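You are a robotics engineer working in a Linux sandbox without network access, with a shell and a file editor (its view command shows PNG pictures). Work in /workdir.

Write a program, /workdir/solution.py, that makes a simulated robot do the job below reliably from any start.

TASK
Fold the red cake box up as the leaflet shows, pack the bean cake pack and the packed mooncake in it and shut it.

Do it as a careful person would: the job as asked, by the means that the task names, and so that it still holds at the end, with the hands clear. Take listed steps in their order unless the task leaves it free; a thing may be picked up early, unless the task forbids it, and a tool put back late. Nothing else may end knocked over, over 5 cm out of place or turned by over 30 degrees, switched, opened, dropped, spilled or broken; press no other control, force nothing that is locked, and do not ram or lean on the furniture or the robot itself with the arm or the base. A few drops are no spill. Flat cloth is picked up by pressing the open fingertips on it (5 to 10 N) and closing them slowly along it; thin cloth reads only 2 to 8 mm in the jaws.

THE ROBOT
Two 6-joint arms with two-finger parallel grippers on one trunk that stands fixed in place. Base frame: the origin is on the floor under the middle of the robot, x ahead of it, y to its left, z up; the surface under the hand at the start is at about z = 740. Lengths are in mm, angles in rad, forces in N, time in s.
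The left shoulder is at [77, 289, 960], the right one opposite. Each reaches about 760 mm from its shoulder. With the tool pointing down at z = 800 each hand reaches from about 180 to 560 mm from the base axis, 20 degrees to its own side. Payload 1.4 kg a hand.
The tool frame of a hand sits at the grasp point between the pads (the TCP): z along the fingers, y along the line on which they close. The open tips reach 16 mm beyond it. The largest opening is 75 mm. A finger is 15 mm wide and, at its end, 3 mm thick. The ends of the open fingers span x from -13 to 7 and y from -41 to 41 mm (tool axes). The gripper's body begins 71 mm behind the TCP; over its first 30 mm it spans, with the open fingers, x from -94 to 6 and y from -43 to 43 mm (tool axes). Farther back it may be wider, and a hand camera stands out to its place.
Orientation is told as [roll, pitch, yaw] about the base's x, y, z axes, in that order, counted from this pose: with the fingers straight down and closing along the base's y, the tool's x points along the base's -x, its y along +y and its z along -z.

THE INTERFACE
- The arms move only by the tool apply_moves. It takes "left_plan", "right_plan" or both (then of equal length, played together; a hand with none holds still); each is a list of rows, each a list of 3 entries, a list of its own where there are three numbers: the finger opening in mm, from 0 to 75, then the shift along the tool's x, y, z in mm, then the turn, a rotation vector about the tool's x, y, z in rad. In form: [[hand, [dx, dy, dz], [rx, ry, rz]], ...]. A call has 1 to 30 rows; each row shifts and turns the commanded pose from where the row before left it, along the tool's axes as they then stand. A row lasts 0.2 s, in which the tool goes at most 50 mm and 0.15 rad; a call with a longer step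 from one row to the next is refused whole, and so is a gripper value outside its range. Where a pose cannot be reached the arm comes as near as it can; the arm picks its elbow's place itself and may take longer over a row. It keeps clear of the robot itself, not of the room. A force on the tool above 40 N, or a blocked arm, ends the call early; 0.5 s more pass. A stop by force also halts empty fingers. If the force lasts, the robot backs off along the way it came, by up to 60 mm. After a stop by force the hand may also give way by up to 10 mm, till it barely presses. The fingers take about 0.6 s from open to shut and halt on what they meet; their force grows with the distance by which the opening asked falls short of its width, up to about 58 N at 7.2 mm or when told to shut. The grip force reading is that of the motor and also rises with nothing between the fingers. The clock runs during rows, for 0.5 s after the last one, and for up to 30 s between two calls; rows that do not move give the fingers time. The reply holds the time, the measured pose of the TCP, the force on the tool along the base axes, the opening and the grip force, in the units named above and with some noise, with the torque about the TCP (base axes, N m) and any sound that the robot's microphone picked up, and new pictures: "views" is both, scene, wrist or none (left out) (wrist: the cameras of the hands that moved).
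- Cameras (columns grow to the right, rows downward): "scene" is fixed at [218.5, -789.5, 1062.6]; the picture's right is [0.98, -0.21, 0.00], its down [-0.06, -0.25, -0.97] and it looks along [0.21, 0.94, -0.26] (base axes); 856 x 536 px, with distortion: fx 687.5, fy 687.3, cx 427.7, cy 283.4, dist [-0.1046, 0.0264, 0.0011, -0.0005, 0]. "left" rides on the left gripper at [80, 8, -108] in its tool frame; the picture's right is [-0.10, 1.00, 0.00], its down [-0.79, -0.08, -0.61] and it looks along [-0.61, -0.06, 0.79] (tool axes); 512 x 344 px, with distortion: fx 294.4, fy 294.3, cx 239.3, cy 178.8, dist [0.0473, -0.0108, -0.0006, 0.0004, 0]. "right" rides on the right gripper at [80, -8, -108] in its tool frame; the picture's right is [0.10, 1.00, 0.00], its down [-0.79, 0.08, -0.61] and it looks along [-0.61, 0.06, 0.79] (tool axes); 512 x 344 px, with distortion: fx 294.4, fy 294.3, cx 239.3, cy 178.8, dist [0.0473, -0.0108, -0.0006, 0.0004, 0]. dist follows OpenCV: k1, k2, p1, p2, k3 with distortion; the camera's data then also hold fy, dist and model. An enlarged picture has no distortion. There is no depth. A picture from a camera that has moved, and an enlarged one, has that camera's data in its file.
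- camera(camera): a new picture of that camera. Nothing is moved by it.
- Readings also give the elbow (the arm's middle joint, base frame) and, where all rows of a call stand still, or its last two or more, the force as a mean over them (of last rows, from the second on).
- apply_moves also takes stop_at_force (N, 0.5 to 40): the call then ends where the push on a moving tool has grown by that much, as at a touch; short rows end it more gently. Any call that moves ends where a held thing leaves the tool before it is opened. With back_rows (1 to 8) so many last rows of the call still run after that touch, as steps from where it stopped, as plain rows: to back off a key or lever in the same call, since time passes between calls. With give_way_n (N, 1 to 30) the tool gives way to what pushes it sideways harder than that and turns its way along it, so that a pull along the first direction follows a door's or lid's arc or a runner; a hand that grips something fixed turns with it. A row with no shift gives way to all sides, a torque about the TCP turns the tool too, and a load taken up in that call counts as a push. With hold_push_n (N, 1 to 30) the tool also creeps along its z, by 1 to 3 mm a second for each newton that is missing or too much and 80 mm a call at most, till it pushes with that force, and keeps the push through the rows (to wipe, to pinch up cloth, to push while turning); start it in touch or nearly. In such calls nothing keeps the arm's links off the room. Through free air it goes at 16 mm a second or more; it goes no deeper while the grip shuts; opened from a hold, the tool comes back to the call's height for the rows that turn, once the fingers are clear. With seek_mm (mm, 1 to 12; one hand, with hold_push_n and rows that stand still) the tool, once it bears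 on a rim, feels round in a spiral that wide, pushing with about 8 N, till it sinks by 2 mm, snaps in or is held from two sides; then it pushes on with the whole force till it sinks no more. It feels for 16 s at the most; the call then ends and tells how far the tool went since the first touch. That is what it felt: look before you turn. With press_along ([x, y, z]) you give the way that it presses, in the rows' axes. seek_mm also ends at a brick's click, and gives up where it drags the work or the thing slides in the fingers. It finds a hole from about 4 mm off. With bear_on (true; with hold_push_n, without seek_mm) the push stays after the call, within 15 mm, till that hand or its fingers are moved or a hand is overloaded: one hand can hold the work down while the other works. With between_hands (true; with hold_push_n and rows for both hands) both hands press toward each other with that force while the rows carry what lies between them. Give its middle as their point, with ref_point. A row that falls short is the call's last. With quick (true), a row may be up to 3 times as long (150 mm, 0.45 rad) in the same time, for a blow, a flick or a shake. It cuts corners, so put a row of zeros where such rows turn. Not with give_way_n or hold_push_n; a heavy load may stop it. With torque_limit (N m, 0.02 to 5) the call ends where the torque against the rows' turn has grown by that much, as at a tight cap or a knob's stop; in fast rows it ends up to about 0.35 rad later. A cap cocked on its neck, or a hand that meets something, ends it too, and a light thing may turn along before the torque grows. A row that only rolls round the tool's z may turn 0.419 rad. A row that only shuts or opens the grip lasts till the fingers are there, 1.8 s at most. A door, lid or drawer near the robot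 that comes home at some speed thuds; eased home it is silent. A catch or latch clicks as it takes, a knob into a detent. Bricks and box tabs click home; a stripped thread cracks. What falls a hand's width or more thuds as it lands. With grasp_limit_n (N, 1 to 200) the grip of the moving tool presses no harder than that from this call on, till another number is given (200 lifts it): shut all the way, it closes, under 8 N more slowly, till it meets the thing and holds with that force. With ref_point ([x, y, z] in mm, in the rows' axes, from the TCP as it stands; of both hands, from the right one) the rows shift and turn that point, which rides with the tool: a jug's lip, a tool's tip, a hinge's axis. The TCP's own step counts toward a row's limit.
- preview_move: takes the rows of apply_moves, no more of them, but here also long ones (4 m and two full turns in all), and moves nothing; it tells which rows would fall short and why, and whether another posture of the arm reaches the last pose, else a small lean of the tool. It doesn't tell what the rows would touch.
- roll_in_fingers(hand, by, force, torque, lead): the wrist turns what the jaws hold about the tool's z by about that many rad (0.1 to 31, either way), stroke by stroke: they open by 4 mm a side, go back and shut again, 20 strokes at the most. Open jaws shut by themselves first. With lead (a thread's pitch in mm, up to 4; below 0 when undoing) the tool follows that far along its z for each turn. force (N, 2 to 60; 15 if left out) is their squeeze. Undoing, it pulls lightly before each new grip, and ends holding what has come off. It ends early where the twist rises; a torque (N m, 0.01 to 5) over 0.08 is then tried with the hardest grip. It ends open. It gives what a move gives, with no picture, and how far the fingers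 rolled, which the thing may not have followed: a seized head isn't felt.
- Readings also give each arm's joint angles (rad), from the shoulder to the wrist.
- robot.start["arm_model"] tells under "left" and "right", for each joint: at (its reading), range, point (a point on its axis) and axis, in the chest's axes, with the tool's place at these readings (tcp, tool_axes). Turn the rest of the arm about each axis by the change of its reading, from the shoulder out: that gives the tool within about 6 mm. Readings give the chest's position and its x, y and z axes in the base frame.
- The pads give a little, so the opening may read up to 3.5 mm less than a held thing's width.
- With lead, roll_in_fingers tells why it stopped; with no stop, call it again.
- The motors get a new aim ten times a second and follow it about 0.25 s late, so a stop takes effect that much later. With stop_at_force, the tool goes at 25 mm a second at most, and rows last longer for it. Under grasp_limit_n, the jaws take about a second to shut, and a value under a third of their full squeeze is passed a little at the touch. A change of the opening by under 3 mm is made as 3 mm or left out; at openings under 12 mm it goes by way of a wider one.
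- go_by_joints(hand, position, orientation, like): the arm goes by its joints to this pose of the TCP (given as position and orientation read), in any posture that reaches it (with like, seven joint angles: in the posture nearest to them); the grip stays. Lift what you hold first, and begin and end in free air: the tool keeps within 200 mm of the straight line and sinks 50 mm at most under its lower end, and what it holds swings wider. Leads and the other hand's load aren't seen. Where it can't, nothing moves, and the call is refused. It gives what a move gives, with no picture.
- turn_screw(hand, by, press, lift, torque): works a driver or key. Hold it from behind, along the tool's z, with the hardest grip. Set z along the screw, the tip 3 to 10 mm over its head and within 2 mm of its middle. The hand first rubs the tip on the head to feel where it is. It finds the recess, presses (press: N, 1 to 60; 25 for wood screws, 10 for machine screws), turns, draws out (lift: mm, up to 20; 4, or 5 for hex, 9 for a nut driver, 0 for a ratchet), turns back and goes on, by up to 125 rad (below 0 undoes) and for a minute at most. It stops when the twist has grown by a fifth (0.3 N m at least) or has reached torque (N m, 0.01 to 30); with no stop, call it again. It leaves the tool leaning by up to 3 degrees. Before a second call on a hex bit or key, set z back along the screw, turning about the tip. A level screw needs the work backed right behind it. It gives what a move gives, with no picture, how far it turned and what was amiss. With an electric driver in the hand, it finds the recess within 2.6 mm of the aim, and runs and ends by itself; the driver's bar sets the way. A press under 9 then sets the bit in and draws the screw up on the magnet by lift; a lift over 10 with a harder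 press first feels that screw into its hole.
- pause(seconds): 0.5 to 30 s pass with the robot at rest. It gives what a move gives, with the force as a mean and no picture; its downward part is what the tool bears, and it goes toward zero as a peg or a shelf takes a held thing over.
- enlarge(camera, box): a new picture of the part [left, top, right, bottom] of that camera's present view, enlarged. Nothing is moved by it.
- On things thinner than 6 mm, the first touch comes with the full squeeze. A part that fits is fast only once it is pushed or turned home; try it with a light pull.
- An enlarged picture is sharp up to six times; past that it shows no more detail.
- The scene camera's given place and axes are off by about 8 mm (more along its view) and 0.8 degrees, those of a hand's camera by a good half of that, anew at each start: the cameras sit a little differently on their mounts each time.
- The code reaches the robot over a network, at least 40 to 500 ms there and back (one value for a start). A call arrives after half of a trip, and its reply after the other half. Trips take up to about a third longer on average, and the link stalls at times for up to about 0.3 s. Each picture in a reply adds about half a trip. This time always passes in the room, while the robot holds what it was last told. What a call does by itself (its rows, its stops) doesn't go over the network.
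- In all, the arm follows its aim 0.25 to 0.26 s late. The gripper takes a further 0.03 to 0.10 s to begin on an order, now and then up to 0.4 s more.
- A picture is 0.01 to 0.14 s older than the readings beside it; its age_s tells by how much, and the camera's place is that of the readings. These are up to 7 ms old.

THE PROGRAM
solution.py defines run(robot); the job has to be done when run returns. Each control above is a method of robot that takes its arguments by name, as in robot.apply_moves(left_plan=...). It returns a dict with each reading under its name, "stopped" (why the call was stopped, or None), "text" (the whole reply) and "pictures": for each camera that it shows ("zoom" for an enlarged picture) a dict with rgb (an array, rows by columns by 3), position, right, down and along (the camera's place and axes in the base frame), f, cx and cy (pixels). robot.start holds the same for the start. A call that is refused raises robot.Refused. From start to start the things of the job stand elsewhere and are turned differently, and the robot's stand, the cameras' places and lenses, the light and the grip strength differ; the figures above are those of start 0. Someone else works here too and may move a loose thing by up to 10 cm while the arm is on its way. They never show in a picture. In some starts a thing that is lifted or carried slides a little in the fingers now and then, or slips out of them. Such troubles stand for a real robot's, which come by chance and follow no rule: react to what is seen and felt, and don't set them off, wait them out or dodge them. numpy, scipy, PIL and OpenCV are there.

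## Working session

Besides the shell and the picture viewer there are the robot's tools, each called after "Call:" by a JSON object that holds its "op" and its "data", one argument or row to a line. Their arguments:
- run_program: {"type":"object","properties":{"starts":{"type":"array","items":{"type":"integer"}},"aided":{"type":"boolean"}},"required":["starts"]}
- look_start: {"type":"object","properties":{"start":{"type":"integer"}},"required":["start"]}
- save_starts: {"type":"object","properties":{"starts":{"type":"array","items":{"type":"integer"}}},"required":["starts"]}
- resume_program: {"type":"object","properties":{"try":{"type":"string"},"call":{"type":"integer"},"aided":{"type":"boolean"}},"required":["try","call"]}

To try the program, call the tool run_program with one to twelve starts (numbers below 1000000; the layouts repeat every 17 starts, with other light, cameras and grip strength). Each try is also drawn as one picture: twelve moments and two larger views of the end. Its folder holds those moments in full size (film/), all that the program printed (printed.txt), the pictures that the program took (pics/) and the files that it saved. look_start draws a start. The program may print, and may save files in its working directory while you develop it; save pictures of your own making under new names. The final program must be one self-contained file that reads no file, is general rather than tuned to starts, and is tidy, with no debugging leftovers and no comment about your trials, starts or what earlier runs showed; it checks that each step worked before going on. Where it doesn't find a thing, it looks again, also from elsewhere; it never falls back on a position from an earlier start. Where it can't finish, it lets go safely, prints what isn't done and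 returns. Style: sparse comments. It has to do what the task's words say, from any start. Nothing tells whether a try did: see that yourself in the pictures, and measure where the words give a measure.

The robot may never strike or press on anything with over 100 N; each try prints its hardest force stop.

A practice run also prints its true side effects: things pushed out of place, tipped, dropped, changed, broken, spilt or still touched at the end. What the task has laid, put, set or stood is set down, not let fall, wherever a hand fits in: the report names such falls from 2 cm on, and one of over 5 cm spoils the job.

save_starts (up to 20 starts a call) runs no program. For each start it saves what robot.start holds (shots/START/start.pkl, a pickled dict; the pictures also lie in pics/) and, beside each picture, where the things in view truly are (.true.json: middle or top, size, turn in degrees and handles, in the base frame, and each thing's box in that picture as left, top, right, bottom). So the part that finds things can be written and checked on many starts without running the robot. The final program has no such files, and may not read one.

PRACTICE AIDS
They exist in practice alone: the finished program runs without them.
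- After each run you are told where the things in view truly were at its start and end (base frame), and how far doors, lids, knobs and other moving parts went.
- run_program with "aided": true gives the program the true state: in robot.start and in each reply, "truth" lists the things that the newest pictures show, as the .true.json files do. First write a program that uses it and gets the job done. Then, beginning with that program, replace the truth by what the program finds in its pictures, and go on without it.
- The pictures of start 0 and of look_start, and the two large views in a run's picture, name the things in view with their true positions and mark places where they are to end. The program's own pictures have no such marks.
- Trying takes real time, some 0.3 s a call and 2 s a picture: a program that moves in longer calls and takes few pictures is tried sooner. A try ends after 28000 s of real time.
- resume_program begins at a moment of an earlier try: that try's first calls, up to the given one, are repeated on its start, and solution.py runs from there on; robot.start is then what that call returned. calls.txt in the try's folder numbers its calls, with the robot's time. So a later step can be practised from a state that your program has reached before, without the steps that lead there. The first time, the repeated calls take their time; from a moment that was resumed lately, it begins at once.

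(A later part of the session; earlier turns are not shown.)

```bash
cd /workdir; cat dev/src/a_geom.py dev/src/c_move.py
```

```text
"""Folds the cake box, packs the bean cake pack and the mooncake in it and shuts it.

Poses are those of the fingertips in the box's frame: u from front wall to lid, v to the left, z up from the table.
Lengths are in mm, forces in N and, outside the kinematics, angles in degrees.
"""
import copy
import re
from collections import namedtuple
from contextlib import suppress
from typing import NamedTuple

import cv2
import numpy as np
from scipy.optimize import lsq_linear
from scipy.spatial.transform import Rotation

LEFT, RIGHT = 1, -1
HAND = {LEFT: 'left', RIGHT: 'right'}
TABLE = 740.0
UP = np.array([0, 0, 1.0])
DEG = np.pi / 180
FINGERS_DOWN = np.diag([-1.0, 1, -1])


class Trouble(Exception):
    pass


def frame(rotation=np.eye(3), origin=(0, 0, 0)):
    M = np.eye(4)
    M[:3, :3], M[:3, 3] = rotation, origin
    return M


def inv(M):
    return frame(M[:3, :3].T, -M[:3, :3].T @ M[:3, 3])


def apply(M, points):
    return np.asarray(points, float) @ M[:3, :3].T + M[:3, 3]


def turn(vector):
    return cv2.Rodrigues(np.asarray(vector, float))[0]


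def turn_of(R):
    return Rotation.from_matrix(R).as_rotvec()


def cos_sin(angle):
    return np.cos(angle * DEG), np.sin(angle * DEG)


def flat(x, y, yaw, z=TABLE):
    return frame(turn(yaw * DEG * UP), [x, y, z])


def xy_yaw(M):
    return np.array([M[0, 3], M[1, 3], np.arctan2(M[1, 0], M[0, 0]) / DEG])


def pose(u, v, z, yaw=0, pitch=0, roll=0):
    return frame(Rotation.from_euler('xyz', [roll, pitch, yaw], degrees=True).as_matrix() @ FINGERS_DOWN, [u, v, z])


def sided(s, u, v, z, yaw=0, pitch=0, roll=0):
    """A pose of the left hand, mirrored for the right one."""
    return pose(u, s * v, z, s * yaw, pitch, s * roll)


def rolled(s, place, roll, pitch):
    """The pads stay parallel to the box's sides while the wrist leans outward."""
    return frame(turn([-s * roll * DEG, 0, 0]), place) @ pose(0, 0, 0, 0, pitch)


def leaning(s, u, v, z, lean=30, yaw=-90):
    return sided(s, u, v, z, yaw, -lean)


def shift(M, u=0, v=0, z=0):
    return frame(origin=[u, v, z]) @ M


def between(A, B, t):
    return frame(A[:3, :3] @ turn(t * turn_of(A[:3, :3].T @ B[:3, :3])), A[:3, 3] + t * (B[:3, 3] - A[:3, 3]))


def lookup(x, xs, rows):
    return [np.interp(x, xs, column) for column in np.array(rows, float).T]


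def hinges(points, axes):
    """Twists (velocity at the origin, spin) of turns about these axes, as columns."""
    axes = np.atleast_2d(axes)
    return np.vstack([np.cross(points, axes).T, axes.T])


def slides(axes):
    return np.vstack([np.transpose(axes), np.zeros((3, len(axes)))])


# ---------------------------------------------------------------- the arms

JOINTS = [0, 1, 3, 4, 5, 6]
TIP = frame(origin=[-1, 0, 16])
STIFFNESS = np.array([80, 80, 80, 10, 10, 10.0])
LAG_UP = np.array([5, 10, 8, 7, 8, 6]) * 1e-3
LAG_DOWN = np.array([5, 16, 6, 10, 7, 7]) * 1e-3


class Arm:
    def __init__(self, start, s):
        model = start['arm_model'][HAND[s]]
        chest = frame(np.array(start['chest axes']).T, start['chest position'])
        self.zero = np.array(model['at'])[JOINTS]
        self.range = np.array(model['range'])[JOINTS]
        self.points = apply(chest, model['point'])[JOINTS]
        axes = np.array(model['axis'])[JOINTS] @ chest[:3, :3].T
        self.axes = axes / np.linalg.norm(axes, axis=1)[:, None]
        self.home = chest @ frame(Rotation.from_matrix(np.array(model['tool_axes']).T).as_matrix(), model['tcp'])

    def chain(self, q):
        """The tool's pose, and each joint's point and axis."""
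        R, p, points, axes = np.eye(3), np.zeros(3), [], []
        for point, axis, angle in zip(self.points, self.axes, q - self.zero):
            points.append(R @ point + p)
            axes.append(R @ axis)
            R = R @ turn(axis * angle)
            p = points[-1] - R @ point
        return frame(R, p) @ self.home, np.array(points), np.array(axes)

    def tool(self, q):
        return self.chain(q)[0]

    def jacobian(self, q, at=TIP):
        M, points, axes = self.chain(q)
        M = M @ at
        return M, hinges(points - M[:3, 3], axes)

    def give(self, q, force):
        """How far the joints' aims must lead for the fingertips to push with this force."""
        return self.jacobian(q)[1][:3].T @ force / 1000 / STIFFNESS

    def solve(self, goal, q, force):
        """Joints that bring the fingertips to the goal; the orientation yields at the joints' limits."""
        give = self.give(q, force)
        low = self.range[:, 0] + 0.05 - np.minimum(give, 0) + [0, 0, 0.45, 0, 0, 0]
        high = self.range[:, 1] - 0.05 - np.maximum(give, 0)
        q = np.clip(q, low, high)
        for _ in range(40):
            M, J = self.jacobian(q)
            J[3:] *= 30
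            error = np.r_[goal[:3, 3] - M[:3, 3], 30 * turn_of(goal[:3, :3] @ M[:3, :3].T)]
            step = np.linalg.solve(J.T @ J + np.eye(6), J.T @ error)
            if (q + step < low).any() or (q + step > high).any():
                step = lsq_linear(np.vstack([J, np.eye(6)]), np.r_[error, np.zeros(6)], (low - q, high - q), method='bvls').x
            size = np.abs(step).max()
            q = q + step * 0.3 / max(size, 0.3)
            if size < 2e-5:
                break
        return q, np.linalg.norm(error[:3]), np.linalg.norm(error[3:]) / 30 / DEG


# ---------------------------------------------------------------- the box

def rectangle(u0, u1, v0, v1):
    return [(u0, v0), (u1, v0), (u1, v1), (u0, v1)]


class Panel:
    """A convex piece of the blank, creased along a line through `at`, across the direction `out`."""

    def __init__(self, parent, at, out, corners):
        self.parent, self.at, self.axis = parent, np.array([*at, 0.0]), np.array([out[1], -out[0], 0.0])
        p = np.array(corners, float)
        e = np.roll(p, -1, 0) - p
        self.corners = p if np.sum(p[:, 0] * e[:, 1] - p[:, 1] * e[:, 0]) > 0 else p[::-1]
        self.edges = np.roll(self.corners, -1, 0) - self.corners
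        self.normals = self.edges[:, ::-1] * [1, -1] / np.linalg.norm(self.edges, axis=1)[:, None]

    def beyond(self, points):
        return (points @ self.normals.T - (self.normals * self.corners).sum(1)).max(1)


def cut_blank():
    ear = np.array([(64.5, 85), (127, 85), (124.5, 115), (111, 140), (67.5, 140), (64.5, 137)])
    wing = np.array([(131, 77), (242.5, 77), (218.2, 133.4), (180, 133.4), (165, 124), (150, 112), (138, 98), (132, 86)])
    tuck = [(249.5, 72), (290, 72), (299.5, 68.7), (306.7, 61.7), (309.5, 52)]
    inner = np.array([(-58.5, 163.1), (58.5, 163.1), (55.5, 227.5), (-55.5, 227.5)])
    panels = {
        'base': Panel(None, (0, 0), (1, 0), rectangle(-61.5, 61.5, -88.2, 88.2)),
        'front': Panel('base', (-61.5, 0), (-1, 0), rectangle(-129.3, -61.5, -85, 85)),
        'back': Panel('base', (61.5, 0), (1, 0), rectangle(61.5, 129.6, -85, 85)),
        'lid': Panel('back', (129.6, 0), (1, 0), rectangle(129.6, 249.5, -77, 77)),
        'tuck': Panel('lid', (249.5, 0), (1, 0), tuck + [(u, -v) for u, v in tuck[::-1]]),
    }
    for s, side in HAND.items():
        for name, parent, v, corners in (
                (' front ear', 'front', 85, ear * [-1, 1]), (' back ear', 'back', 85, ear), (' wing', 'lid', 77, wing),
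                (' outer', 'base', 88.2, rectangle(-62.7, 62.7, 88.2, 156.3)),
                (' top', side + ' outer', 156.3, rectangle(-59, 59, 156.3, 163.1)), (' inner', side + ' top', 163.1, inner)):
            panels[side + name] = Panel(parent, (0, s * v), (0, s), np.array(corners) * [1, s])
    return panels


PANELS = cut_blank()
CREASES = list(PANELS)[1:]


def fold(angles, base=np.eye(4)):
    """For each panel, the map from the flat blank's middle plane to its place."""
    F = {'base': base @ frame(origin=1.5 * UP)}
    for name in CREASES:
        panel = PANELS[name]
        R = turn(panel.axis * angles.get(name, 0) * DEG)
        F[name] = F[panel.parent] @ frame(R, panel.at - R @ panel.at)
    return F


def spot(angles, name, u, v, w=0):
    """Where a point of the blank, w off its middle plane, stands with the creases at these angles."""
    return apply(fold(angles)[name], [u, v, w])


# ---------------------------------------------------------------- moving

class Stopped(Trouble):
    pass


class Way(NamedTuple):
    """A waypoint: the fingertips' pose, the force they push with, the jaws' opening. None keeps what was."""
    pose: np.ndarray = None
    force: np.ndarray = 0
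    opening: float = None


def steps_between(A, B, mm, rad):
    return max(np.linalg.norm(B[:3, 3] - A[:3, 3]) / mm, np.linalg.norm(turn_of(A[:3, :3].T @ B[:3, :3])) / rad)


def fractions(count):
    count = max(1, int(np.ceil(count)))
    return np.arange(1, count + 1) / count


def rows_through(aims, openings):
    moves = [inv(A) @ B for A, B in zip(aims, aims[1:])]
    return [[opening, M[:3, 3].tolist(), turn_of(M[:3, :3]).tolist()] for opening, M in zip(openings, moves)]


class Rig:
    """Moves the hands in the box's frame, making up for the arms' errors, friction and softness."""

    def __init__(self, robot):
        self.robot, self.reply, self.belief = robot, robot.start, Belief(robot.start)
        self.gains = {s: white_balance(robot.start['pictures'][hand]['rgb']) for s, hand in HAND.items()}
        self.opening = {s: 75 for s in HAND}
        self.heard, self.holder, self.locked = '', None, set()
        self.cakes, self.table_shots, self.places = {}, [], None
        self.aim, self.state, self.adrift = {}, {}, set()
        self.settle(HAND)

    def settle(self, hands):
        """After a stop, the commanded pose is known only roughly, from the readings."""
        for s in hands:
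            self.aim[s], self.state[s] = read_pose(self.reply, s), (joints(self.reply, s), np.zeros(6), np.zeros(3))
            self.adrift.add(s)

    def anchor(self, s):
        """Commands the present aim as an absolute pose."""
        M, hand = self.aim[s], HAND[s]
        angles = Rotation.from_matrix(M[:3, :3] @ FINGERS_DOWN).as_euler('xyz')
        with suppress(self.robot.Refused):
            self.reply = self.robot.go_by_joints(hand=hand, position=M[:3, 3].tolist(), orientation=angles.tolist(),
                                                 like=list(self.reply[hand + '_joint angles']))
            self.adrift.remove(s)

    @property
    def box(self):
        return flat(*self.belief.place)

    def gap(self, s):
        return self.reply[HAND[s] + '_opening']

    def tip(self, s):
        load = joint_load(self.reply, s, self.belief.arms[s])
        return inv(self.box) @ self.belief.tool(s, joints(self.reply, s), load)[0] @ TIP

    def true_tip(self, s, q, lead, force):
        load = (lead + self.belief.arms[s].give(q, force)) * STIFFNESS
        return self.belief.tool(s, q, load)[0] @ TIP

    def planned(self, s):
        return inv(self.box) @ self.true_tip(s, *self.state[s])

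    def advance(self, s, state, goal, force):
        """The joints, their lead over friction and the force in the next row."""
        arm, (q, lead, _) = self.belief.arms[s], state
        error = arm.tool(q) @ TIP @ inv(self.true_tip(s, q, lead, force))
        new, miss, lean = arm.solve(error @ goal, q, force)
        if miss > 8 or lean > 30:
            raise Stopped(f'a place is out of the {HAND[s]} hand\'s reach')
        return new, np.clip(lead + 3 * (new - q), -LAG_DOWN, LAG_UP), force

    def reaches(self, s, *poses):
        state, aims = self.state[s], [self.aim[s]]
        for M in poses:
            try:
                for _ in range(4):
                    state = self.advance(s, state, self.box @ M, np.zeros(3))
            except Stopped:
                return False
            if steps_between(self.true_tip(s, *state), self.box @ M, 4, 0.06) > 1:
                return False
            aims.append(self.belief.arms[s].tool(state[0]))
        return 'short: row' not in self.robot.preview_move(**{HAND[s] + '_plan': rows_through(aims, [75] * len(poses))})['text']

    def complete(self, s, ways):
        path = [Way(self.planned(s), self.box[:3, :3].T @ self.state[s][2], self.opening[s])]
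        for way in ways if isinstance(ways, list) else [ways]:
            pose, force, opening = way if isinstance(way, Way) else Way(way)
            path.append(Way(path[-1].pose if pose is None else pose, force * np.ones(3),
                            path[-1].opening if opening is None else opening))
        return path

    def go(self, ways, step=25, smooth=False, **options):
        """Takes the hands through their waypoints together; with smooth, the opening changes along the way."""
        paths = {s: self.complete(s, way) for s, way in ways.items()}
        box, state, rows = self.box, dict(self.state), []
        for i in range(1, max(map(len, paths.values()))):
            legs = {s: [path[min(k, len(path) - 1)] for k in (i - 1, i)] for s, path in paths.items()}
            for t in fractions(max(max(steps_between(a.pose, b.pose, step, 0.09), np.linalg.norm(b.force - a.force) / 2)
                                   for a, b in legs.values())):
                rows.append({})
                for s, (a, b) in legs.items():
                    force = box[:3, :3] @ (a.force + t * (b.force - a.force))
                    q, lead, _ = state[s] = self.advance(s, state[s], box @ between(a.pose, b.pose, t), force)
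                    arm, opening = self.belief.arms[s], a.opening + t * (b.opening - a.opening) if smooth else b.opening
                    rows[-1][s] = arm.tool(q + lead + arm.give(q, force)), float(opening)
        self.state = state
        self.send(rows, **options)
        for s in self.adrift & set(ways):
            if self.planned(s)[2, 3] > 105 and self.opening[s] > 70:
                self.anchor(s)

    def work(self, s, ways, press=12, counter=0.5, **options):
        """One hand works while the other holds the box down and pushes back."""
        braced = [Way(force=-press * UP - counter * way.force * [1, 1, 0]) for way in self.complete(s, ways)[1:]]
        self.go({s: ways, -s: braced}, **options)

    def send(self, rows, carrying=False, **options):
        while rows:
            fine, last = [], self.aim
            for row in rows:
                count = max(steps_between(last[s], row[s][0], 40, 0.14) for s in row)
                fine += [{s: (between(last[s], aim, t), opening) for s, (aim, opening) in row.items()} for t in fractions(count)]
                last = {s: row[s][0] for s in row}
            batch, rows, plans = fine[:30], fine[30:], {}
            for s in last:
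                aims, openings = zip(*(row[s] for row in batch))
                plans[HAND[s] + '_plan'] = rows_through([self.aim[s], *aims], openings)
            self.reply = self.robot.apply_moves(**plans, **options)
            self.heard += str(self.reply.get('heard') or '')
            short = [f'{key}: {value}' for key, value in self.reply.items() if 'out of reach' in key]
            why = self.reply['stopped'] or (short and short[0])
            number = why and re.search(r'row (\d+)', why)
            done = min(int(number[1]), len(batch)) if number else len(batch)
            for s, (aim, opening) in batch[done - 1].items():
                self.aim[s], self.opening[s] = aim, opening
            if why and 'held thing left' in why and not carrying:
                rows = [{**{s: (self.aim[s], float(self.opening[s])) for s in HAND}, **row} for row in fine[done - 1:]]
                self.aim, self.adrift = {s: read_pose(self.reply, s) for s in HAND}, set(HAND)
                rows[:0] = [{s: (between(self.aim[s], aim, t), o) for s, (aim, o) in rows[0].items()} for t in (0.3, 0.6)]
            elif why:
                self.settle(last if short else HAND)
                raise Stopped(why)

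    def grip(self, s, opening, rows=2, **options):
        self.send([{s: (self.aim[s], float(opening))}] * rows, **options)

    def shoot(self, hands=HAND):
        replies = {s: {**self.reply, **self.robot.camera(camera=HAND[s])} for s in hands}
        return [Shot(reply, s, self.belief.arms[s], self.gains[s]) for s, reply in replies.items()]

    def glance(self, *hands, otherwise=None):
        return self.belief.see(self.shoot(hands or HAND), None, otherwise)


def viewing(s, yaw, pitch, roll, target, distance):
    """The pose in which the hand's camera looks at the target from this distance."""
    M = sided(s, 0, 0, 0, yaw, pitch, roll)
    sight = np.array([81, 8 * s, -124]) + distance * np.array([-0.61, -0.06 * s, 0.79])
    return shift(M, *(np.multiply(target, [1, s, 1]) - M[:3, :3] @ sight))


OUTLOOKS = [(-60, -15, 0, (20, 0, 70), 400), (-90, -5, 0, (20, 30, 50), 400), (-25, -10, -25, (40, 20, 50), 380),
            (-90, -25, 0, (0, -20, 40), 380)]


def resting(s, k=0):
    return Way(viewing(s, *OUTLOOKS[k]), opening=75)


def look(rig, *creases, otherwise=None):
    """Finds the box again with the free hands' cameras, and from elsewhere till these creases are made out."""
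    belief, free, seen = rig.belief, [s for s in HAND if s != rig.holder], False
    for k in range(len(OUTLOOKS)):
        with suppress(Stopped):
            rig.go({s: [resting(s, k), Way()] for s in free})
        shots = rig.shoot()
        seen = belief.see(shots) or seen if seen else belief.see(shots, (130, 35), otherwise)
        if seen and all(belief.sd(name) < 4.2 for name in creases):
            break
    if k:
        rig.go({s: resting(s) for s in free})
    if not seen:
        raise Trouble('the box cannot be made out')


def back_off(rig):
    """Lets go and draws the hands back along their fingers, then aside."""
    rig.holder = None
    for s in HAND:
        M, opening = rig.planned(s), min(rig.gap(s) + 16, 75)
        back = M @ frame(origin=[0, 0, -np.clip(130 - M[2, 3], 20 if s * M[1, 3] > 150 else 70, 100)])
        aside = shift(back, v=s * max(190 - s * back[1, 3], 0), z=max(110 - back[2, 3], 0))
        with suppress(Stopped):
            rig.grip(s, opening)
            rig.grip(s, opening, 1, grasp_limit_n=200)
        for way in (back, aside):
            with suppress(Stopped):
                rig.go({s: way}, step=15)


def ensure(rig, what, done, action, tries=4):
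    """Repeats the action till the pictures show that it has worked."""
    for attempt in range(tries):
        if done():
            return
        try:
            action(attempt)
        except Stopped as stop:
            print(f'{what}: {stop}')
            back_off(rig)
            rig.belief.loosen(15, 2)
            look(rig)
    if not done():
        raise Trouble(what)
```

```bash
cd /workdir; cat dev/src/e_items.py dev/src/f_shut.py dev/src/g_run.py
```

```text
# ---------------------------------------------------------------- the cakes

def prism(outline, height):
    return np.array([(x, y, z) for x, y in outline for z in (0, height)])


def patches(mask):
    opened = cv2.morphologyEx(np.uint8(mask), cv2.MORPH_OPEN, np.ones((3, 3)))
    return cv2.morphologyEx(opened, cv2.MORPH_CLOSE, np.ones((7, 7))) > 0


class Cake:
    """`width` is where the jaws take it, `period` the turn after which it looks the same."""

    def __init__(self, name, width, period, brown, *solids):
        self.name, self.width, self.period, self.brown, self.solids = name, width, period, brown, solids

    def outline(self, shot, camera, place):
        mask = np.zeros(shot.rgb.shape[:2], np.uint8)
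        for solid in self.solids:
            pixels = shot.project(camera, apply(flat(*place), solid))
            cv2.fillConvexPoly(mask, cv2.convexHull(np.int32(16 * np.clip(pixels, -999, 999))), 1, shift=4)
        return mask

    def sightings(self, shot, camera, last):
        """Scores and places at which the cake's outline fits a patch of its colour. Glare and the fingers count as unknown."""
        r, g, b = np.moveaxis(shot.rgb, 2, 0)
        red, brown = is_red(shot.rgb), r - g > 0.42 * (r - b)
        warm = patches((r - b > 0.04 * (r + b) + 4) & (g - b > 0.025 * (r + g + 12)) & ~red)
        own = patches(warm & (brown == self.brown))
        vote = np.float32(np.select([own, warm, red | (b - r > 0.08 * (r + b) + 4)], [1, 0.7, -1], 0))

        def cover(place):
            mask = self.outline(shot, camera, place)
            return cv2.mean(vote, mask)[0] * cv2.countNonZero(mask)

        seeds = [] if last is None else [last[:2]]
        for stats, centre in list(zip(*cv2.connectedComponentsWithStats(np.uint8(own))[2:]))[1:]:
            ray = camera[:3, :3] @ [*(centre - shot.centre) / shot.focal, 1]
            seed = (camera[:3, 3] + ray * (TABLE + 10 - camera[2, 3]) / min(ray[2], -0.01))[:2]
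            area = self.outline(shot, camera, [*seed, 0]).sum()
            if ray[2] < -0.3 and (seed < [700, 300]).all() and area > 300 and 0.4 < stats[cv2.CC_STAT_AREA] / area < 2.6:
                seeds.append(seed)
        for seed in seeds:
            place = max((climb(cover, np.r_[seed, yaw]) for yaw in range(0, self.period, 45)), key=cover)
            mask = self.outline(shot, camera, place)
            ring = cv2.dilate(mask, np.ones((13, 13))) > cv2.dilate(mask, np.ones((5, 5)))
            corners, within = shot.project(camera, apply(flat(*place), self.solids[0])), warm & (mask > 0)
            if not shot.inside(corners, -18).all() or within.sum() <= 100:
                continue
            if ((r - b) / (r + b + 12))[within].mean() > 0.1 and (brown[within].mean() > 0.33) == self.brown:
                yield vote[mask > 0].mean() - own[ring].mean(), place


def climb(score, place):
    best, steps = score(place), np.vstack([np.eye(3), -np.eye(3)]) * [1, 1, 2]
    for size in (8, 4, 2, 1, 0.5):
        for _ in range(12):
            value, trial = max(((score(p), p) for p in place + size * steps), key=lambda t: t[0])
            if value <= best:
                break
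            best, place = value, trial
    return place


BEAN = Cake('bean cake pack', 48, 180, False, prism(rectangle(-37.5, 37.5, -24, 24), 20))
MOONCAKE = Cake('packed mooncake', 55, 90, True, prism(rectangle(-26.5, 26.5, -26.5, 26.5), 2),
                prism(22 * np.transpose(cos_sin(np.arange(0, 360, 30))), 18))
LEAN, GENTLE = 25, 6


def see_cake(rig, cake, shots):
    """Glare may hide a part of the cake, so a weaker match will do where it was last seen."""
    last = rig.cakes.get(cake)
    found = [(score + 0.33 * (last is not None and np.linalg.norm(place[:2] - last[:2]) < 25), place)
             for shot in shots for score, place in cake.sightings(shot, rig.belief.camera(shot)[0], last)]
    score, place = max(found, key=lambda seen: seen[0], default=(0, None))
    if score > 0.7:
        rig.cakes[cake] = place
    return score > 0.7


def in_box(rig, cake):
    """The cake's place in the box's frame, or None if it lies outside."""
    place = offset_to(rig, rig.cakes[cake])
    return place if rig.locked and (np.abs(place[:2]) < [60, 80]).all() else None


def look_down(rig, x, y):
    """Beside the standing lid, the hand keeps to the front."""
    near_lid = [v > -200 for v in (rig.planned(RIGHT)[1, 3], y - rig.belief.place[1])]
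    x = np.clip(x, 330, rig.belief.place[0] - 20 if rig.locked and near_lid[1] else 480)
    M = inv(rig.box) @ flat(x, y, 0) @ viewing(RIGHT, 0, 10, 0, (0, 0, 0), 320)
    via = [pose(-100, -200, M[2, 3], 0, 5)] if rig.locked and near_lid[0] != near_lid[1] else []
    rig.go({RIGHT: via + [Way(M, opening=75), Way()], LEFT: inv(rig.box) @ flat(330, 300, 0) @ pose(0, 0, 220, -30)})
    return rig.shoot([RIGHT])


def locate(rig, cake):
    last, box = [rig.cakes[cake][:2]] if cake in rig.cakes else [], rig.belief.place[:2]
    for x, y in last + [box - [0, 0 if rig.locked else 200], (330, -100), (480, -150), (480, -330), (330, -330), (400, -230)]:
        with suppress(Stopped):
            if see_cake(rig, cake, look_down(rig, x, y)):
                return
    raise Trouble(f'the {cake.name} is not to be found')


def grasp(rig, place, lean, z=0):
    return inv(rig.box) @ flat(*place) @ pose(5, 0, z, 0, -lean)


def choose_grasp(rig, cake, leans):
    x, y, yaw = rig.cakes[cake]
    yaws = sorted(np.arange(-110 + (yaw + 110) % cake.period, 130, cake.period), key=lambda yaw: abs(yaw - 10))
    for lean in leans:
        for yaw in yaws:
            M = grasp(rig, (x, y, yaw), lean)
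            if rig.reaches(RIGHT, shift(M, z=60), M, shift(M, -10, 0, -14)):
                return M, lean
    return None, None


def release(rig, opening):
    rig.grip(RIGHT, opening)
    rig.grip(RIGHT, opening, 1, grasp_limit_n=200)


def holds(rig, cake):
    return abs(rig.gap(RIGHT) - cake.width) < 5


def take(rig, cake, leans, attempt):
    """Looks again on the way down, since the cake may be moved. Gives the hand's lean and height."""
    def astray():
        seen = see_cake(rig, cake, rig.shoot([RIGHT]))
        u, v, yaw = xy_yaw(inv(flat(*aimed)) @ flat(*rig.cakes[cake]))
        if not seen and not attempt:
            raise Stopped(f'the {cake.name} is out of sight')
        return abs(u) > 14 or abs(v) > 5 or abs((yaw + cake.period / 2) % cake.period - cake.period / 2) > 8

    for _ in range(5):
        aimed, (M, lean) = rig.cakes[cake], choose_grasp(rig, cake, leans)
        if M is None:
            raise Stopped(f'the {cake.name} is out of reach')
        rig.go({RIGHT: [Way(shift(M, z=np.clip(rig.planned(RIGHT)[2, 3], 38, 80)), opening=75), shift(M, z=38), Way()]})
        if astray():
            continue
        rig.go({RIGHT: [shift(M, z=12), Way()]}, step=8)
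        if not astray():
            break
        rig.go({RIGHT: shift(M, z=38)})
    else:
        raise Stopped(f'the {cake.name} does not lie between the fingers')
    rig.go({RIGHT: Way(M, -3 * UP)}, step=6)
    z = rig.tip(RIGHT)[2, 3] + 5
    rig.go({RIGHT: [shift(M, z=z + 1), Way()]})
    for _ in range(5):
        gap = rig.gap(RIGHT)
        rig.grip(RIGHT, 0, grasp_limit_n=GENTLE)
        if gap - rig.gap(RIGHT) < 0.5:
            break
    if not holds(rig, cake):
        raise Stopped(f'the fingers have missed the {cake.name}')
    return lean, z


def carry_cake(rig, cake, ways, M):
    """Sets the cake down at M, or back where it was if the way is barred."""
    home = rig.planned(RIGHT)
    try:
        rig.go({RIGHT: [shift(home, z=32)] + ways + [shift(M, z=14)]}, carrying=True, step=20)
        rig.go({RIGHT: [M, Way(shift(M, z=-3), -1.5 * UP)]}, carrying=True, step=6)
    except Stopped:
        if holds(rig, cake):
            here = rig.planned(RIGHT)
            rig.go({RIGHT: [shift(here, z=100 - here[2, 3]), shift(home, z=100), shift(home, z=10), home]}, step=15)
        else:
            rig.cakes[cake] = xy_yaw(rig.box @ rig.tip(RIGHT))
        raise
    M = shift(M, z=rig.tip(RIGHT)[2, 3] + 1 - M[2, 3])
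    rig.go({RIGHT: M})
    release(rig, cake.width + 9)
    M = M @ frame(origin=[0, 0, -40])
    rig.go({RIGHT: [M, shift(M, -15, 0, 70)]}, step=15)


def bare_table(rig, points):
    """For points on the table's plane: 1 where the first pictures showed its blue, -1 where something else, 0 if unseen."""
    blueness = []
    for shot in rig.table_shots:
        pixels = shot.project(rig.belief.camera(shot)[0], np.dstack([points, np.full(points.shape[:2], TABLE)]))
        rgb = shot.colours(pixels)
        value = (rgb[..., 2] - rgb[..., 0]) / (rgb[..., 2] + rgb[..., 0] + 12)
        blueness.append(np.where(shot.inside(pixels) & ~is_hand(rgb) & ~is_red(rgb), value, np.nan))
    count, total = np.isfinite(blueness).sum(0), np.nansum(blueness, 0)
    blue = (total > 0.11 * count) & (np.fmin.reduce(blueness) > -0.15)
    return np.where(count, np.where(blue, 1, -1), 0)


def table_edge(rig):
    x = rig.belief.place[0]
    points = np.moveaxis(np.mgrid[150:x + 100:4, -350:350:10], 0, -1)
    rows = bare_table(rig, points).sum(1)
    return points[np.cumsum(np.r_[0, rows[:-1]]).argmin(), 0, 0]


def free_spot(rig, cake, limit):
    """The nearest bit of bare table to the right of the work."""
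    spots = np.mgrid[345:501:15, limit - 25:limit - 190:-15].reshape(2, -1).T
    disc = np.array([(x, y) for x in range(-60, 61, 15) for y in range(-60, 61, 15) if np.hypot(x, y) < 65])
    cost = np.linalg.norm(spots - rig.cakes[cake][:2], axis=1) + 3000 * (bare_table(rig, spots[:, None] + disc) < 1).mean(1)
    for other, place in rig.cakes.items():
        cost += 3000 * (np.linalg.norm(spots - place[:2], axis=1) < 110) * (other is not cake)
    return spots[cost.argmin()]


def draw_out(rig, cake):
    """Feels for the table, then draws a cake that lies too near the trunk outward under a light touch."""
    x, y, _ = rig.cakes[cake]
    if x > 300:
        raise Trouble(f'the {cake.name} is out of reach')
    M = inv(rig.box) @ flat(max(x + 5, 210), y, 0) @ pose(0, 0, 0, 0, 5)
    rig.go({RIGHT: [Way(shift(M, 65, 0, 60), opening=16), shift(M, 65, 0, 20)]})
    rig.go({RIGHT: Way(shift(M, 65), -3 * UP)}, step=6)
    M = shift(M, z=rig.tip(RIGHT)[2, 3] + 20)
    rig.go({RIGHT: [shift(M, 65, 0, 15), shift(M, z=15)]})
    rig.go({RIGHT: [M, Way(M, -2 * UP), Way(shift(M, 70), np.array([1, 0, -2])), shift(M, 70, 0, 50)]}, step=6)
    rig.cakes[cake][0] += 50


def set_aside(rig, cake, limit):
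    """Brings the cake to the right of `limit`, and to where it can be taken as packing needs."""
    def attempt(number):
        leans = (LEAN, 12, 35, 0, -10)
        if choose_grasp(rig, cake, leans)[0] is None or number > 1 and rig.cakes[cake][0] < 270:
            return draw_out(rig, cake)
        lean, z = take(rig, cake, leans, number)
        place = [*free_spot(rig, cake, limit), 0]
        M = grasp(rig, place, lean, z)
        carry_cake(rig, cake, [shift(M, z=32)], M)
        rig.cakes[cake] = np.array(place)

    def handy():
        locate(rig, cake)
        return in_box(rig, cake) is not None or rig.cakes[cake][1] < limit and choose_grasp(rig, cake, [LEAN])[0] is not None

    ensure(rig, f'setting the {cake.name} aside', handy, attempt, 5)


def pack(rig, cake, v):
    def attempt(number):
        z = take(rig, cake, [LEAN], number)[1] + 3
        ways = [pose(u, v, z + up, 0, -LEAN) for u, v, up in ((-16, -185, 32), (-16, -170, 95), (-16, v, 95), (-3, v, 55))]
        carry_cake(rig, cake, ways, pose(9, v, z, 0, -LEAN))
        rig.cakes[cake] = xy_yaw(rig.box @ flat(4, v, 0, 0))

    def packed():
        set_aside(rig, cake, rig.belief.place[1] - 170)
        return in_box(rig, cake) is not None

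    ensure(rig, f'packing the {cake.name}', packed, attempt, 5)


def make_room(rig, side):
    """Pushes the bean cake pack toward a side wall, but short of where the lid's wing comes down. Gives its inner edge."""
    def span():
        return side * apply(flat(*offset_to(rig, rig.cakes[BEAN]), 0), BEAN.solids[0])[:, 1]

    def attempt(_):
        u, v, _ = offset_to(rig, rig.cakes[BEAN])
        first, last = (pose(np.clip(u, -15, 9), side * v, 13, 0, -LEAN) for v in (span().min() - 12, 65 - np.ptp(span())))
        rig.go({RIGHT: [Way(shift(first, -25, 0, 95), opening=0), shift(first, -12, 0, 50), first]}, step=15)
        rig.go({RIGHT: [Way(last, np.array([0, side, 0])), Way(), shift(last, 0, -10 * side, 3)]}, step=4)
        rig.go({RIGHT: [shift(last, -12, -10 * side, 50), shift(last, -25, -10 * side, 95)]}, step=15)
        locate(rig, BEAN)

    ensure(rig, 'making room in the box', lambda: span().min() > 7 or span().max() > 65, attempt)
    return span().min()


def pack_cakes(rig):
    pack(rig, BEAN, 18)
    side = LEFT if in_box(rig, BEAN)[1] > -20 else RIGHT
    edge = make_room(rig, side)
    look(rig)
    pack(rig, MOONCAKE, side * np.clip(edge - 38, -30, -20))
    rig.belief.loosen(5, 0.3)
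    look(rig)


# ---------------------------------------------------------------- shutting

def fold_wing(rig, s, attempt):
    hold_box(rig, -s)
    name, lid = HAND[s] + ' wing', rig.belief['lid']
    turns = [(35, -15, -58), (38, -22, -62), (36, -38, -68), (38, -45, -68)]

    def arc(angle, clear=0, force=0, r=44, up=0):
        swing = np.interp(angle, [0, 12, 45, 80, 160], [0, 15, 13, 2, -12]) * (force > 0)
        clear += np.interp(angle, [0, 45, 100], [16, 8, 4])
        u, v, z = spot({'back': 89, 'lid': lid + swing, name: angle}, name, 183, s * (77 + r), -clear)
        c, sn = cos_sin(np.interp(angle, [0, 10, 25, 60, 90, 180], [10, 45, 65, 75, 90, 180]))
        return Way(sided(s, u, s * v, z + up, *lookup(angle, [0, 60, 120, 165], turns)), -force * np.array([c, s * sn, 0]), 0)

    via = sided(s, 0, 200, 150, 10, -10, -35)
    rig.go({s: [via, arc(0, r=110, up=30), arc(0, 12, r=90), arc(0, 12)]})
    angles = [0, 6, 12, 20, *range(30, 166, 15)]
    rig.work(s, [arc(a, force=np.interp(a, [0, 15, 90, 150], [1, 2.5, 2.5, 4])) for a in angles], 8, step=10)
    beyond = 14 + 4 * attempt
    rig.work(s, Way(shift(rig.planned(s), beyond, -3 * s, -beyond / 3), np.array([5, -s, 0])), 8, step=6)
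    rig.go({s: [arc(a) for a in range(130, 69, -15)] + [arc(70, 20), arc(70, 55, up=20), via]}, step=15)
    rig.belief.expect({name: (75, 30), 'lid': (lid, 8)})
    rig.belief.loosen(5, 0.5)
    look(rig, name, 'lid')


def across(u, z, tilt, v, lean):
    """The left hand with its jaws closing along u; tilt leans the wrist toward the front."""
    return frame(turn([0, -tilt * DEG, 0]), [u, v, z]) @ leaning(LEFT, 0, 0, 0, lean)


def fold_tuck(rig, attempt):
    let_go(rig)
    start, bent = rig.belief['lid'], rig.belief['tuck']

    def at(lid, tuck, opening, r=24, force=0):
        u, _, z = spot({'back': 89, 'lid': lid, 'tuck': tuck}, 'tuck', 249.5 + r, 0)
        return Way(across(u, z, lid + tuck, 36, 30), -force * UP, opening)

    rig.go({LEFT: [pose(0, 170, 280, -60, -15), at(start, bent, 70, 85), at(start, bent, 70)]}, step=20)
    rig.grip(LEFT, 0)
    if 0.5 < rig.gap(LEFT) < 7:
        rig.go({LEFT: [at(-2, angle, 0, force=4) for angle in np.linspace(bent + 5, 80, 4)]
                + [at(-4, 96 + 4 * attempt, 0, force=4)]})
        rig.go({LEFT: [at(0, 70, 0, force=4), at(0, 50, 0, force=2), at(0, 48, 0)]})
        start, bent = 0, 48
    rig.go({LEFT: [Way(opening=30)] * 2 + [at(start, bent, 30, 85), pose(-40, 170, 280, -60, -15)]})
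    rig.belief.expect({'tuck': (bent, 18), 'lid': (start, 6)})
    rig.belief.loosen(6, 0.5)
    look(rig, 'tuck', 'lid')


def straddle(lid, tuck, force=0, opening=None, r=38, up=0, tilt=0):
    """The jaws straddle the lid's front edge, with one fingertip on the tuck flap, r from its crease."""
    F, tilt = fold({'back': 89, 'lid': lid, 'tuck': tuck}), np.interp(lid + tuck, [163, 204], [tilt, 33])
    low, ridge = apply(F['tuck'], [249.5 + r, 0, -1.5])[::2], apply(F['lid'], [249.5, 0, -1.5])[::2]
    jaws, normal = np.array(cos_sin(tilt)), F['lid'][[0, 2], 2]
    opening = opening or min(75, (ridge - low) @ normal / (jaws @ normal))
    return Way(shift(across(*(low + jaws * opening / 2), tilt, 20, 12), z=up), force, opening)


def on_lid(lid, press=0, opening=75, tilt=-5, up=0):
    """The rear fingertip keeps to one spot of the lid, since sliding it would drag the box."""
    at = spot({'back': 89, 'lid': lid}, 'lid', 201, 0, -1.5)[::2] - opening / 2 * np.array(cos_sin(tilt))
    return Way(shift(across(*at, tilt, 20, 12), z=up), -press * UP, opening)


ABOVE_LID = pose(-20, 150, 290, -70, -15)


def curl_tuck(rig, r, curl=138):
    """One finger bends the tuck flap under while the other backs the lid. Gives the lid's angle."""
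    def over(up, tilt=0):
        return straddle(rig.belief['lid'], rig.belief['tuck'], 0, 75, r, up, tilt).pose

    rig.go({LEFT: [Way(ABOVE_LID, opening=75), over(45, 10)]})
    rig.go({LEFT: [over(18), Way()]}, step=8)
    lag = (rig.planned(LEFT) - rig.tip(LEFT))[0, 3]
    rig.belief.loosen(5, 0.3)
    rig.glance(LEFT)
    lid, tuck = rig.belief['lid'], rig.belief['tuck']
    push = np.array(lookup(lid, [15, 50], [(0, 0, -3), (1, 0, -0.5)]))
    ways = [straddle(max(lid - 1, least), max(tuck, angle), share * push, opening, r)
            for least, angle, share, opening in ((8, 75, 0.7, 75), (14, 95, 1, 75), (20, 115, 1, 58), (25, curl, 1, None))]
    rig.go({LEFT: [shift(over(12), lag), shift(over(0), lag)] + ways}, step=8, smooth=True)
    return max(lid, 25)


def crease_tuck(rig, attempt):
    """A tuck flap that has been curled once lies nearly level and bends softly."""
    lid = curl_tuck(rig, 42 + 2 * attempt)
    rig.go({LEFT: [straddle(lid - 5, 110, 0, 62), straddle(lid - 10, 85, 0, 75), straddle(lid - 12, 70, 0, 75, up=25)]},
           step=10, smooth=True)
    rig.go({LEFT: [straddle(lid - 12, 70, 0, 75, up=70), ABOVE_LID]})
    rig.belief.expect({'lid': (lid - 10, 10), 'tuck': (62, 15)})
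    rig.belief.loosen(10, 0.5)
    look(rig, 'tuck', 'lid')


def press_lid(rig, ways):
    rig.go({LEFT: ways + [on_lid(88, 4), on_lid(90, 12)]}, step=8, smooth=True)
    rig.go({LEFT: [on_lid(90), on_lid(90, up=80)]})
    rig.belief.expect({'lid': (90, 5), 'tuck': (90, 2), 'left wing': (90, 2), 'right wing': (90, 2)})
    rig.belief.loosen(15, 0.5)
    look(rig, 'lid', otherwise={'lid': (45, 15), 'tuck': (60, 15)})


def close_lid(rig, curl):
    """The curled tuck flap passes behind the front wall, then the rear finger alone brings the lid down."""
    lid = curl_tuck(rig, 39, curl)
    ways = [straddle(angle, min(tuck, curl), -4 * UP, None, r)
            for angle, tuck, r in ((35, 138, 38), (45, 138, 38), (60, 136, 38), (70, 132, 37), (76, 128, 36)) if angle > lid]
    press_lid(rig, ways + [on_lid(77, 4, 49, 12), on_lid(80, 4)])


def shut_box(rig):
    belief = rig.belief

    def bend_flaps(least):
        for s in (RIGHT, LEFT):
            wing = HAND[s] + ' wing'
            ensure(rig, f'folding the {wing}', lambda: belief[wing] + 2 * belief.sd(wing) > least, lambda n: fold_wing(rig, s, n))
        ensure(rig, 'bending the tuck flap', lambda: belief['tuck'] > 35, lambda n: fold_tuck(rig, n))
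        let_go(rig)

    def attempt(number):
        lid = belief['lid']
        if lid < 33:
            bend_flaps(78 if number else 85)
        if lid > 62:
            rig.go({LEFT: [Way(ABOVE_LID, opening=75), on_lid(lid, up=40)]})
            press_lid(rig, [on_lid(lid, 1)])
        elif lid > 33 or belief['tuck'] > 59:
            # A wing that leans inward stops the tuck flap early, so every other stroke curls it less.
            close_lid(rig, 122 if lid > 33 and number % 2 == 0 else 138)
        else:
            crease_tuck(rig, min(number, 3))

    ensure(rig, 'shutting the lid', lambda: belief['lid'] > 80, attempt, 8)


# ---------------------------------------------------------------- the job

def work_places(rig):
    """Where the box stands for each stage: within reach, on the table, and short of the leaflet."""
    (x, y, _), edge = rig.belief.place, table_edge(rig)
    y, built = np.clip(y, 100, 135), max(edge + 90, 400)
    near = min(max(x, min(x + 20, 260)), max(320, edge + 50))
    return (near, y, 0), (max(370, edge + 142), y, 0), (max(built, 414), 115, 0), (built, 60, 0)


def prepare(rig):
    shots = survey(rig)
    rig.table_shots = shots
    rig.places = work_places(rig)
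    for cake in (BEAN, MOONCAKE):
        see_cake(rig, cake, shots)
    for cake in (BEAN, MOONCAKE):
        set_aside(rig, cake, rig.places[2][1] - 335)
    look(rig)
    drag_blank(rig, rig.places[0])
    calibrate(rig)


STEPS = {'making room for the work': prepare, 'folding the box': fold_box, 'packing the cakes': pack_cakes,
         'shutting the box': shut_box}


def run(robot):
    rig = Rig(robot)
    for k, step in enumerate(STEPS.values()):
        try:
            step(rig)
        except (Trouble, robot.Refused, np.linalg.LinAlgError) as trouble:
            with suppress(robot.Refused):
                back_off(rig)
            print(f'Gave up ({trouble}). Not done: {", ".join(list(STEPS)[k:])}.')
            return
    print('The box is folded, packed and shut.')
```

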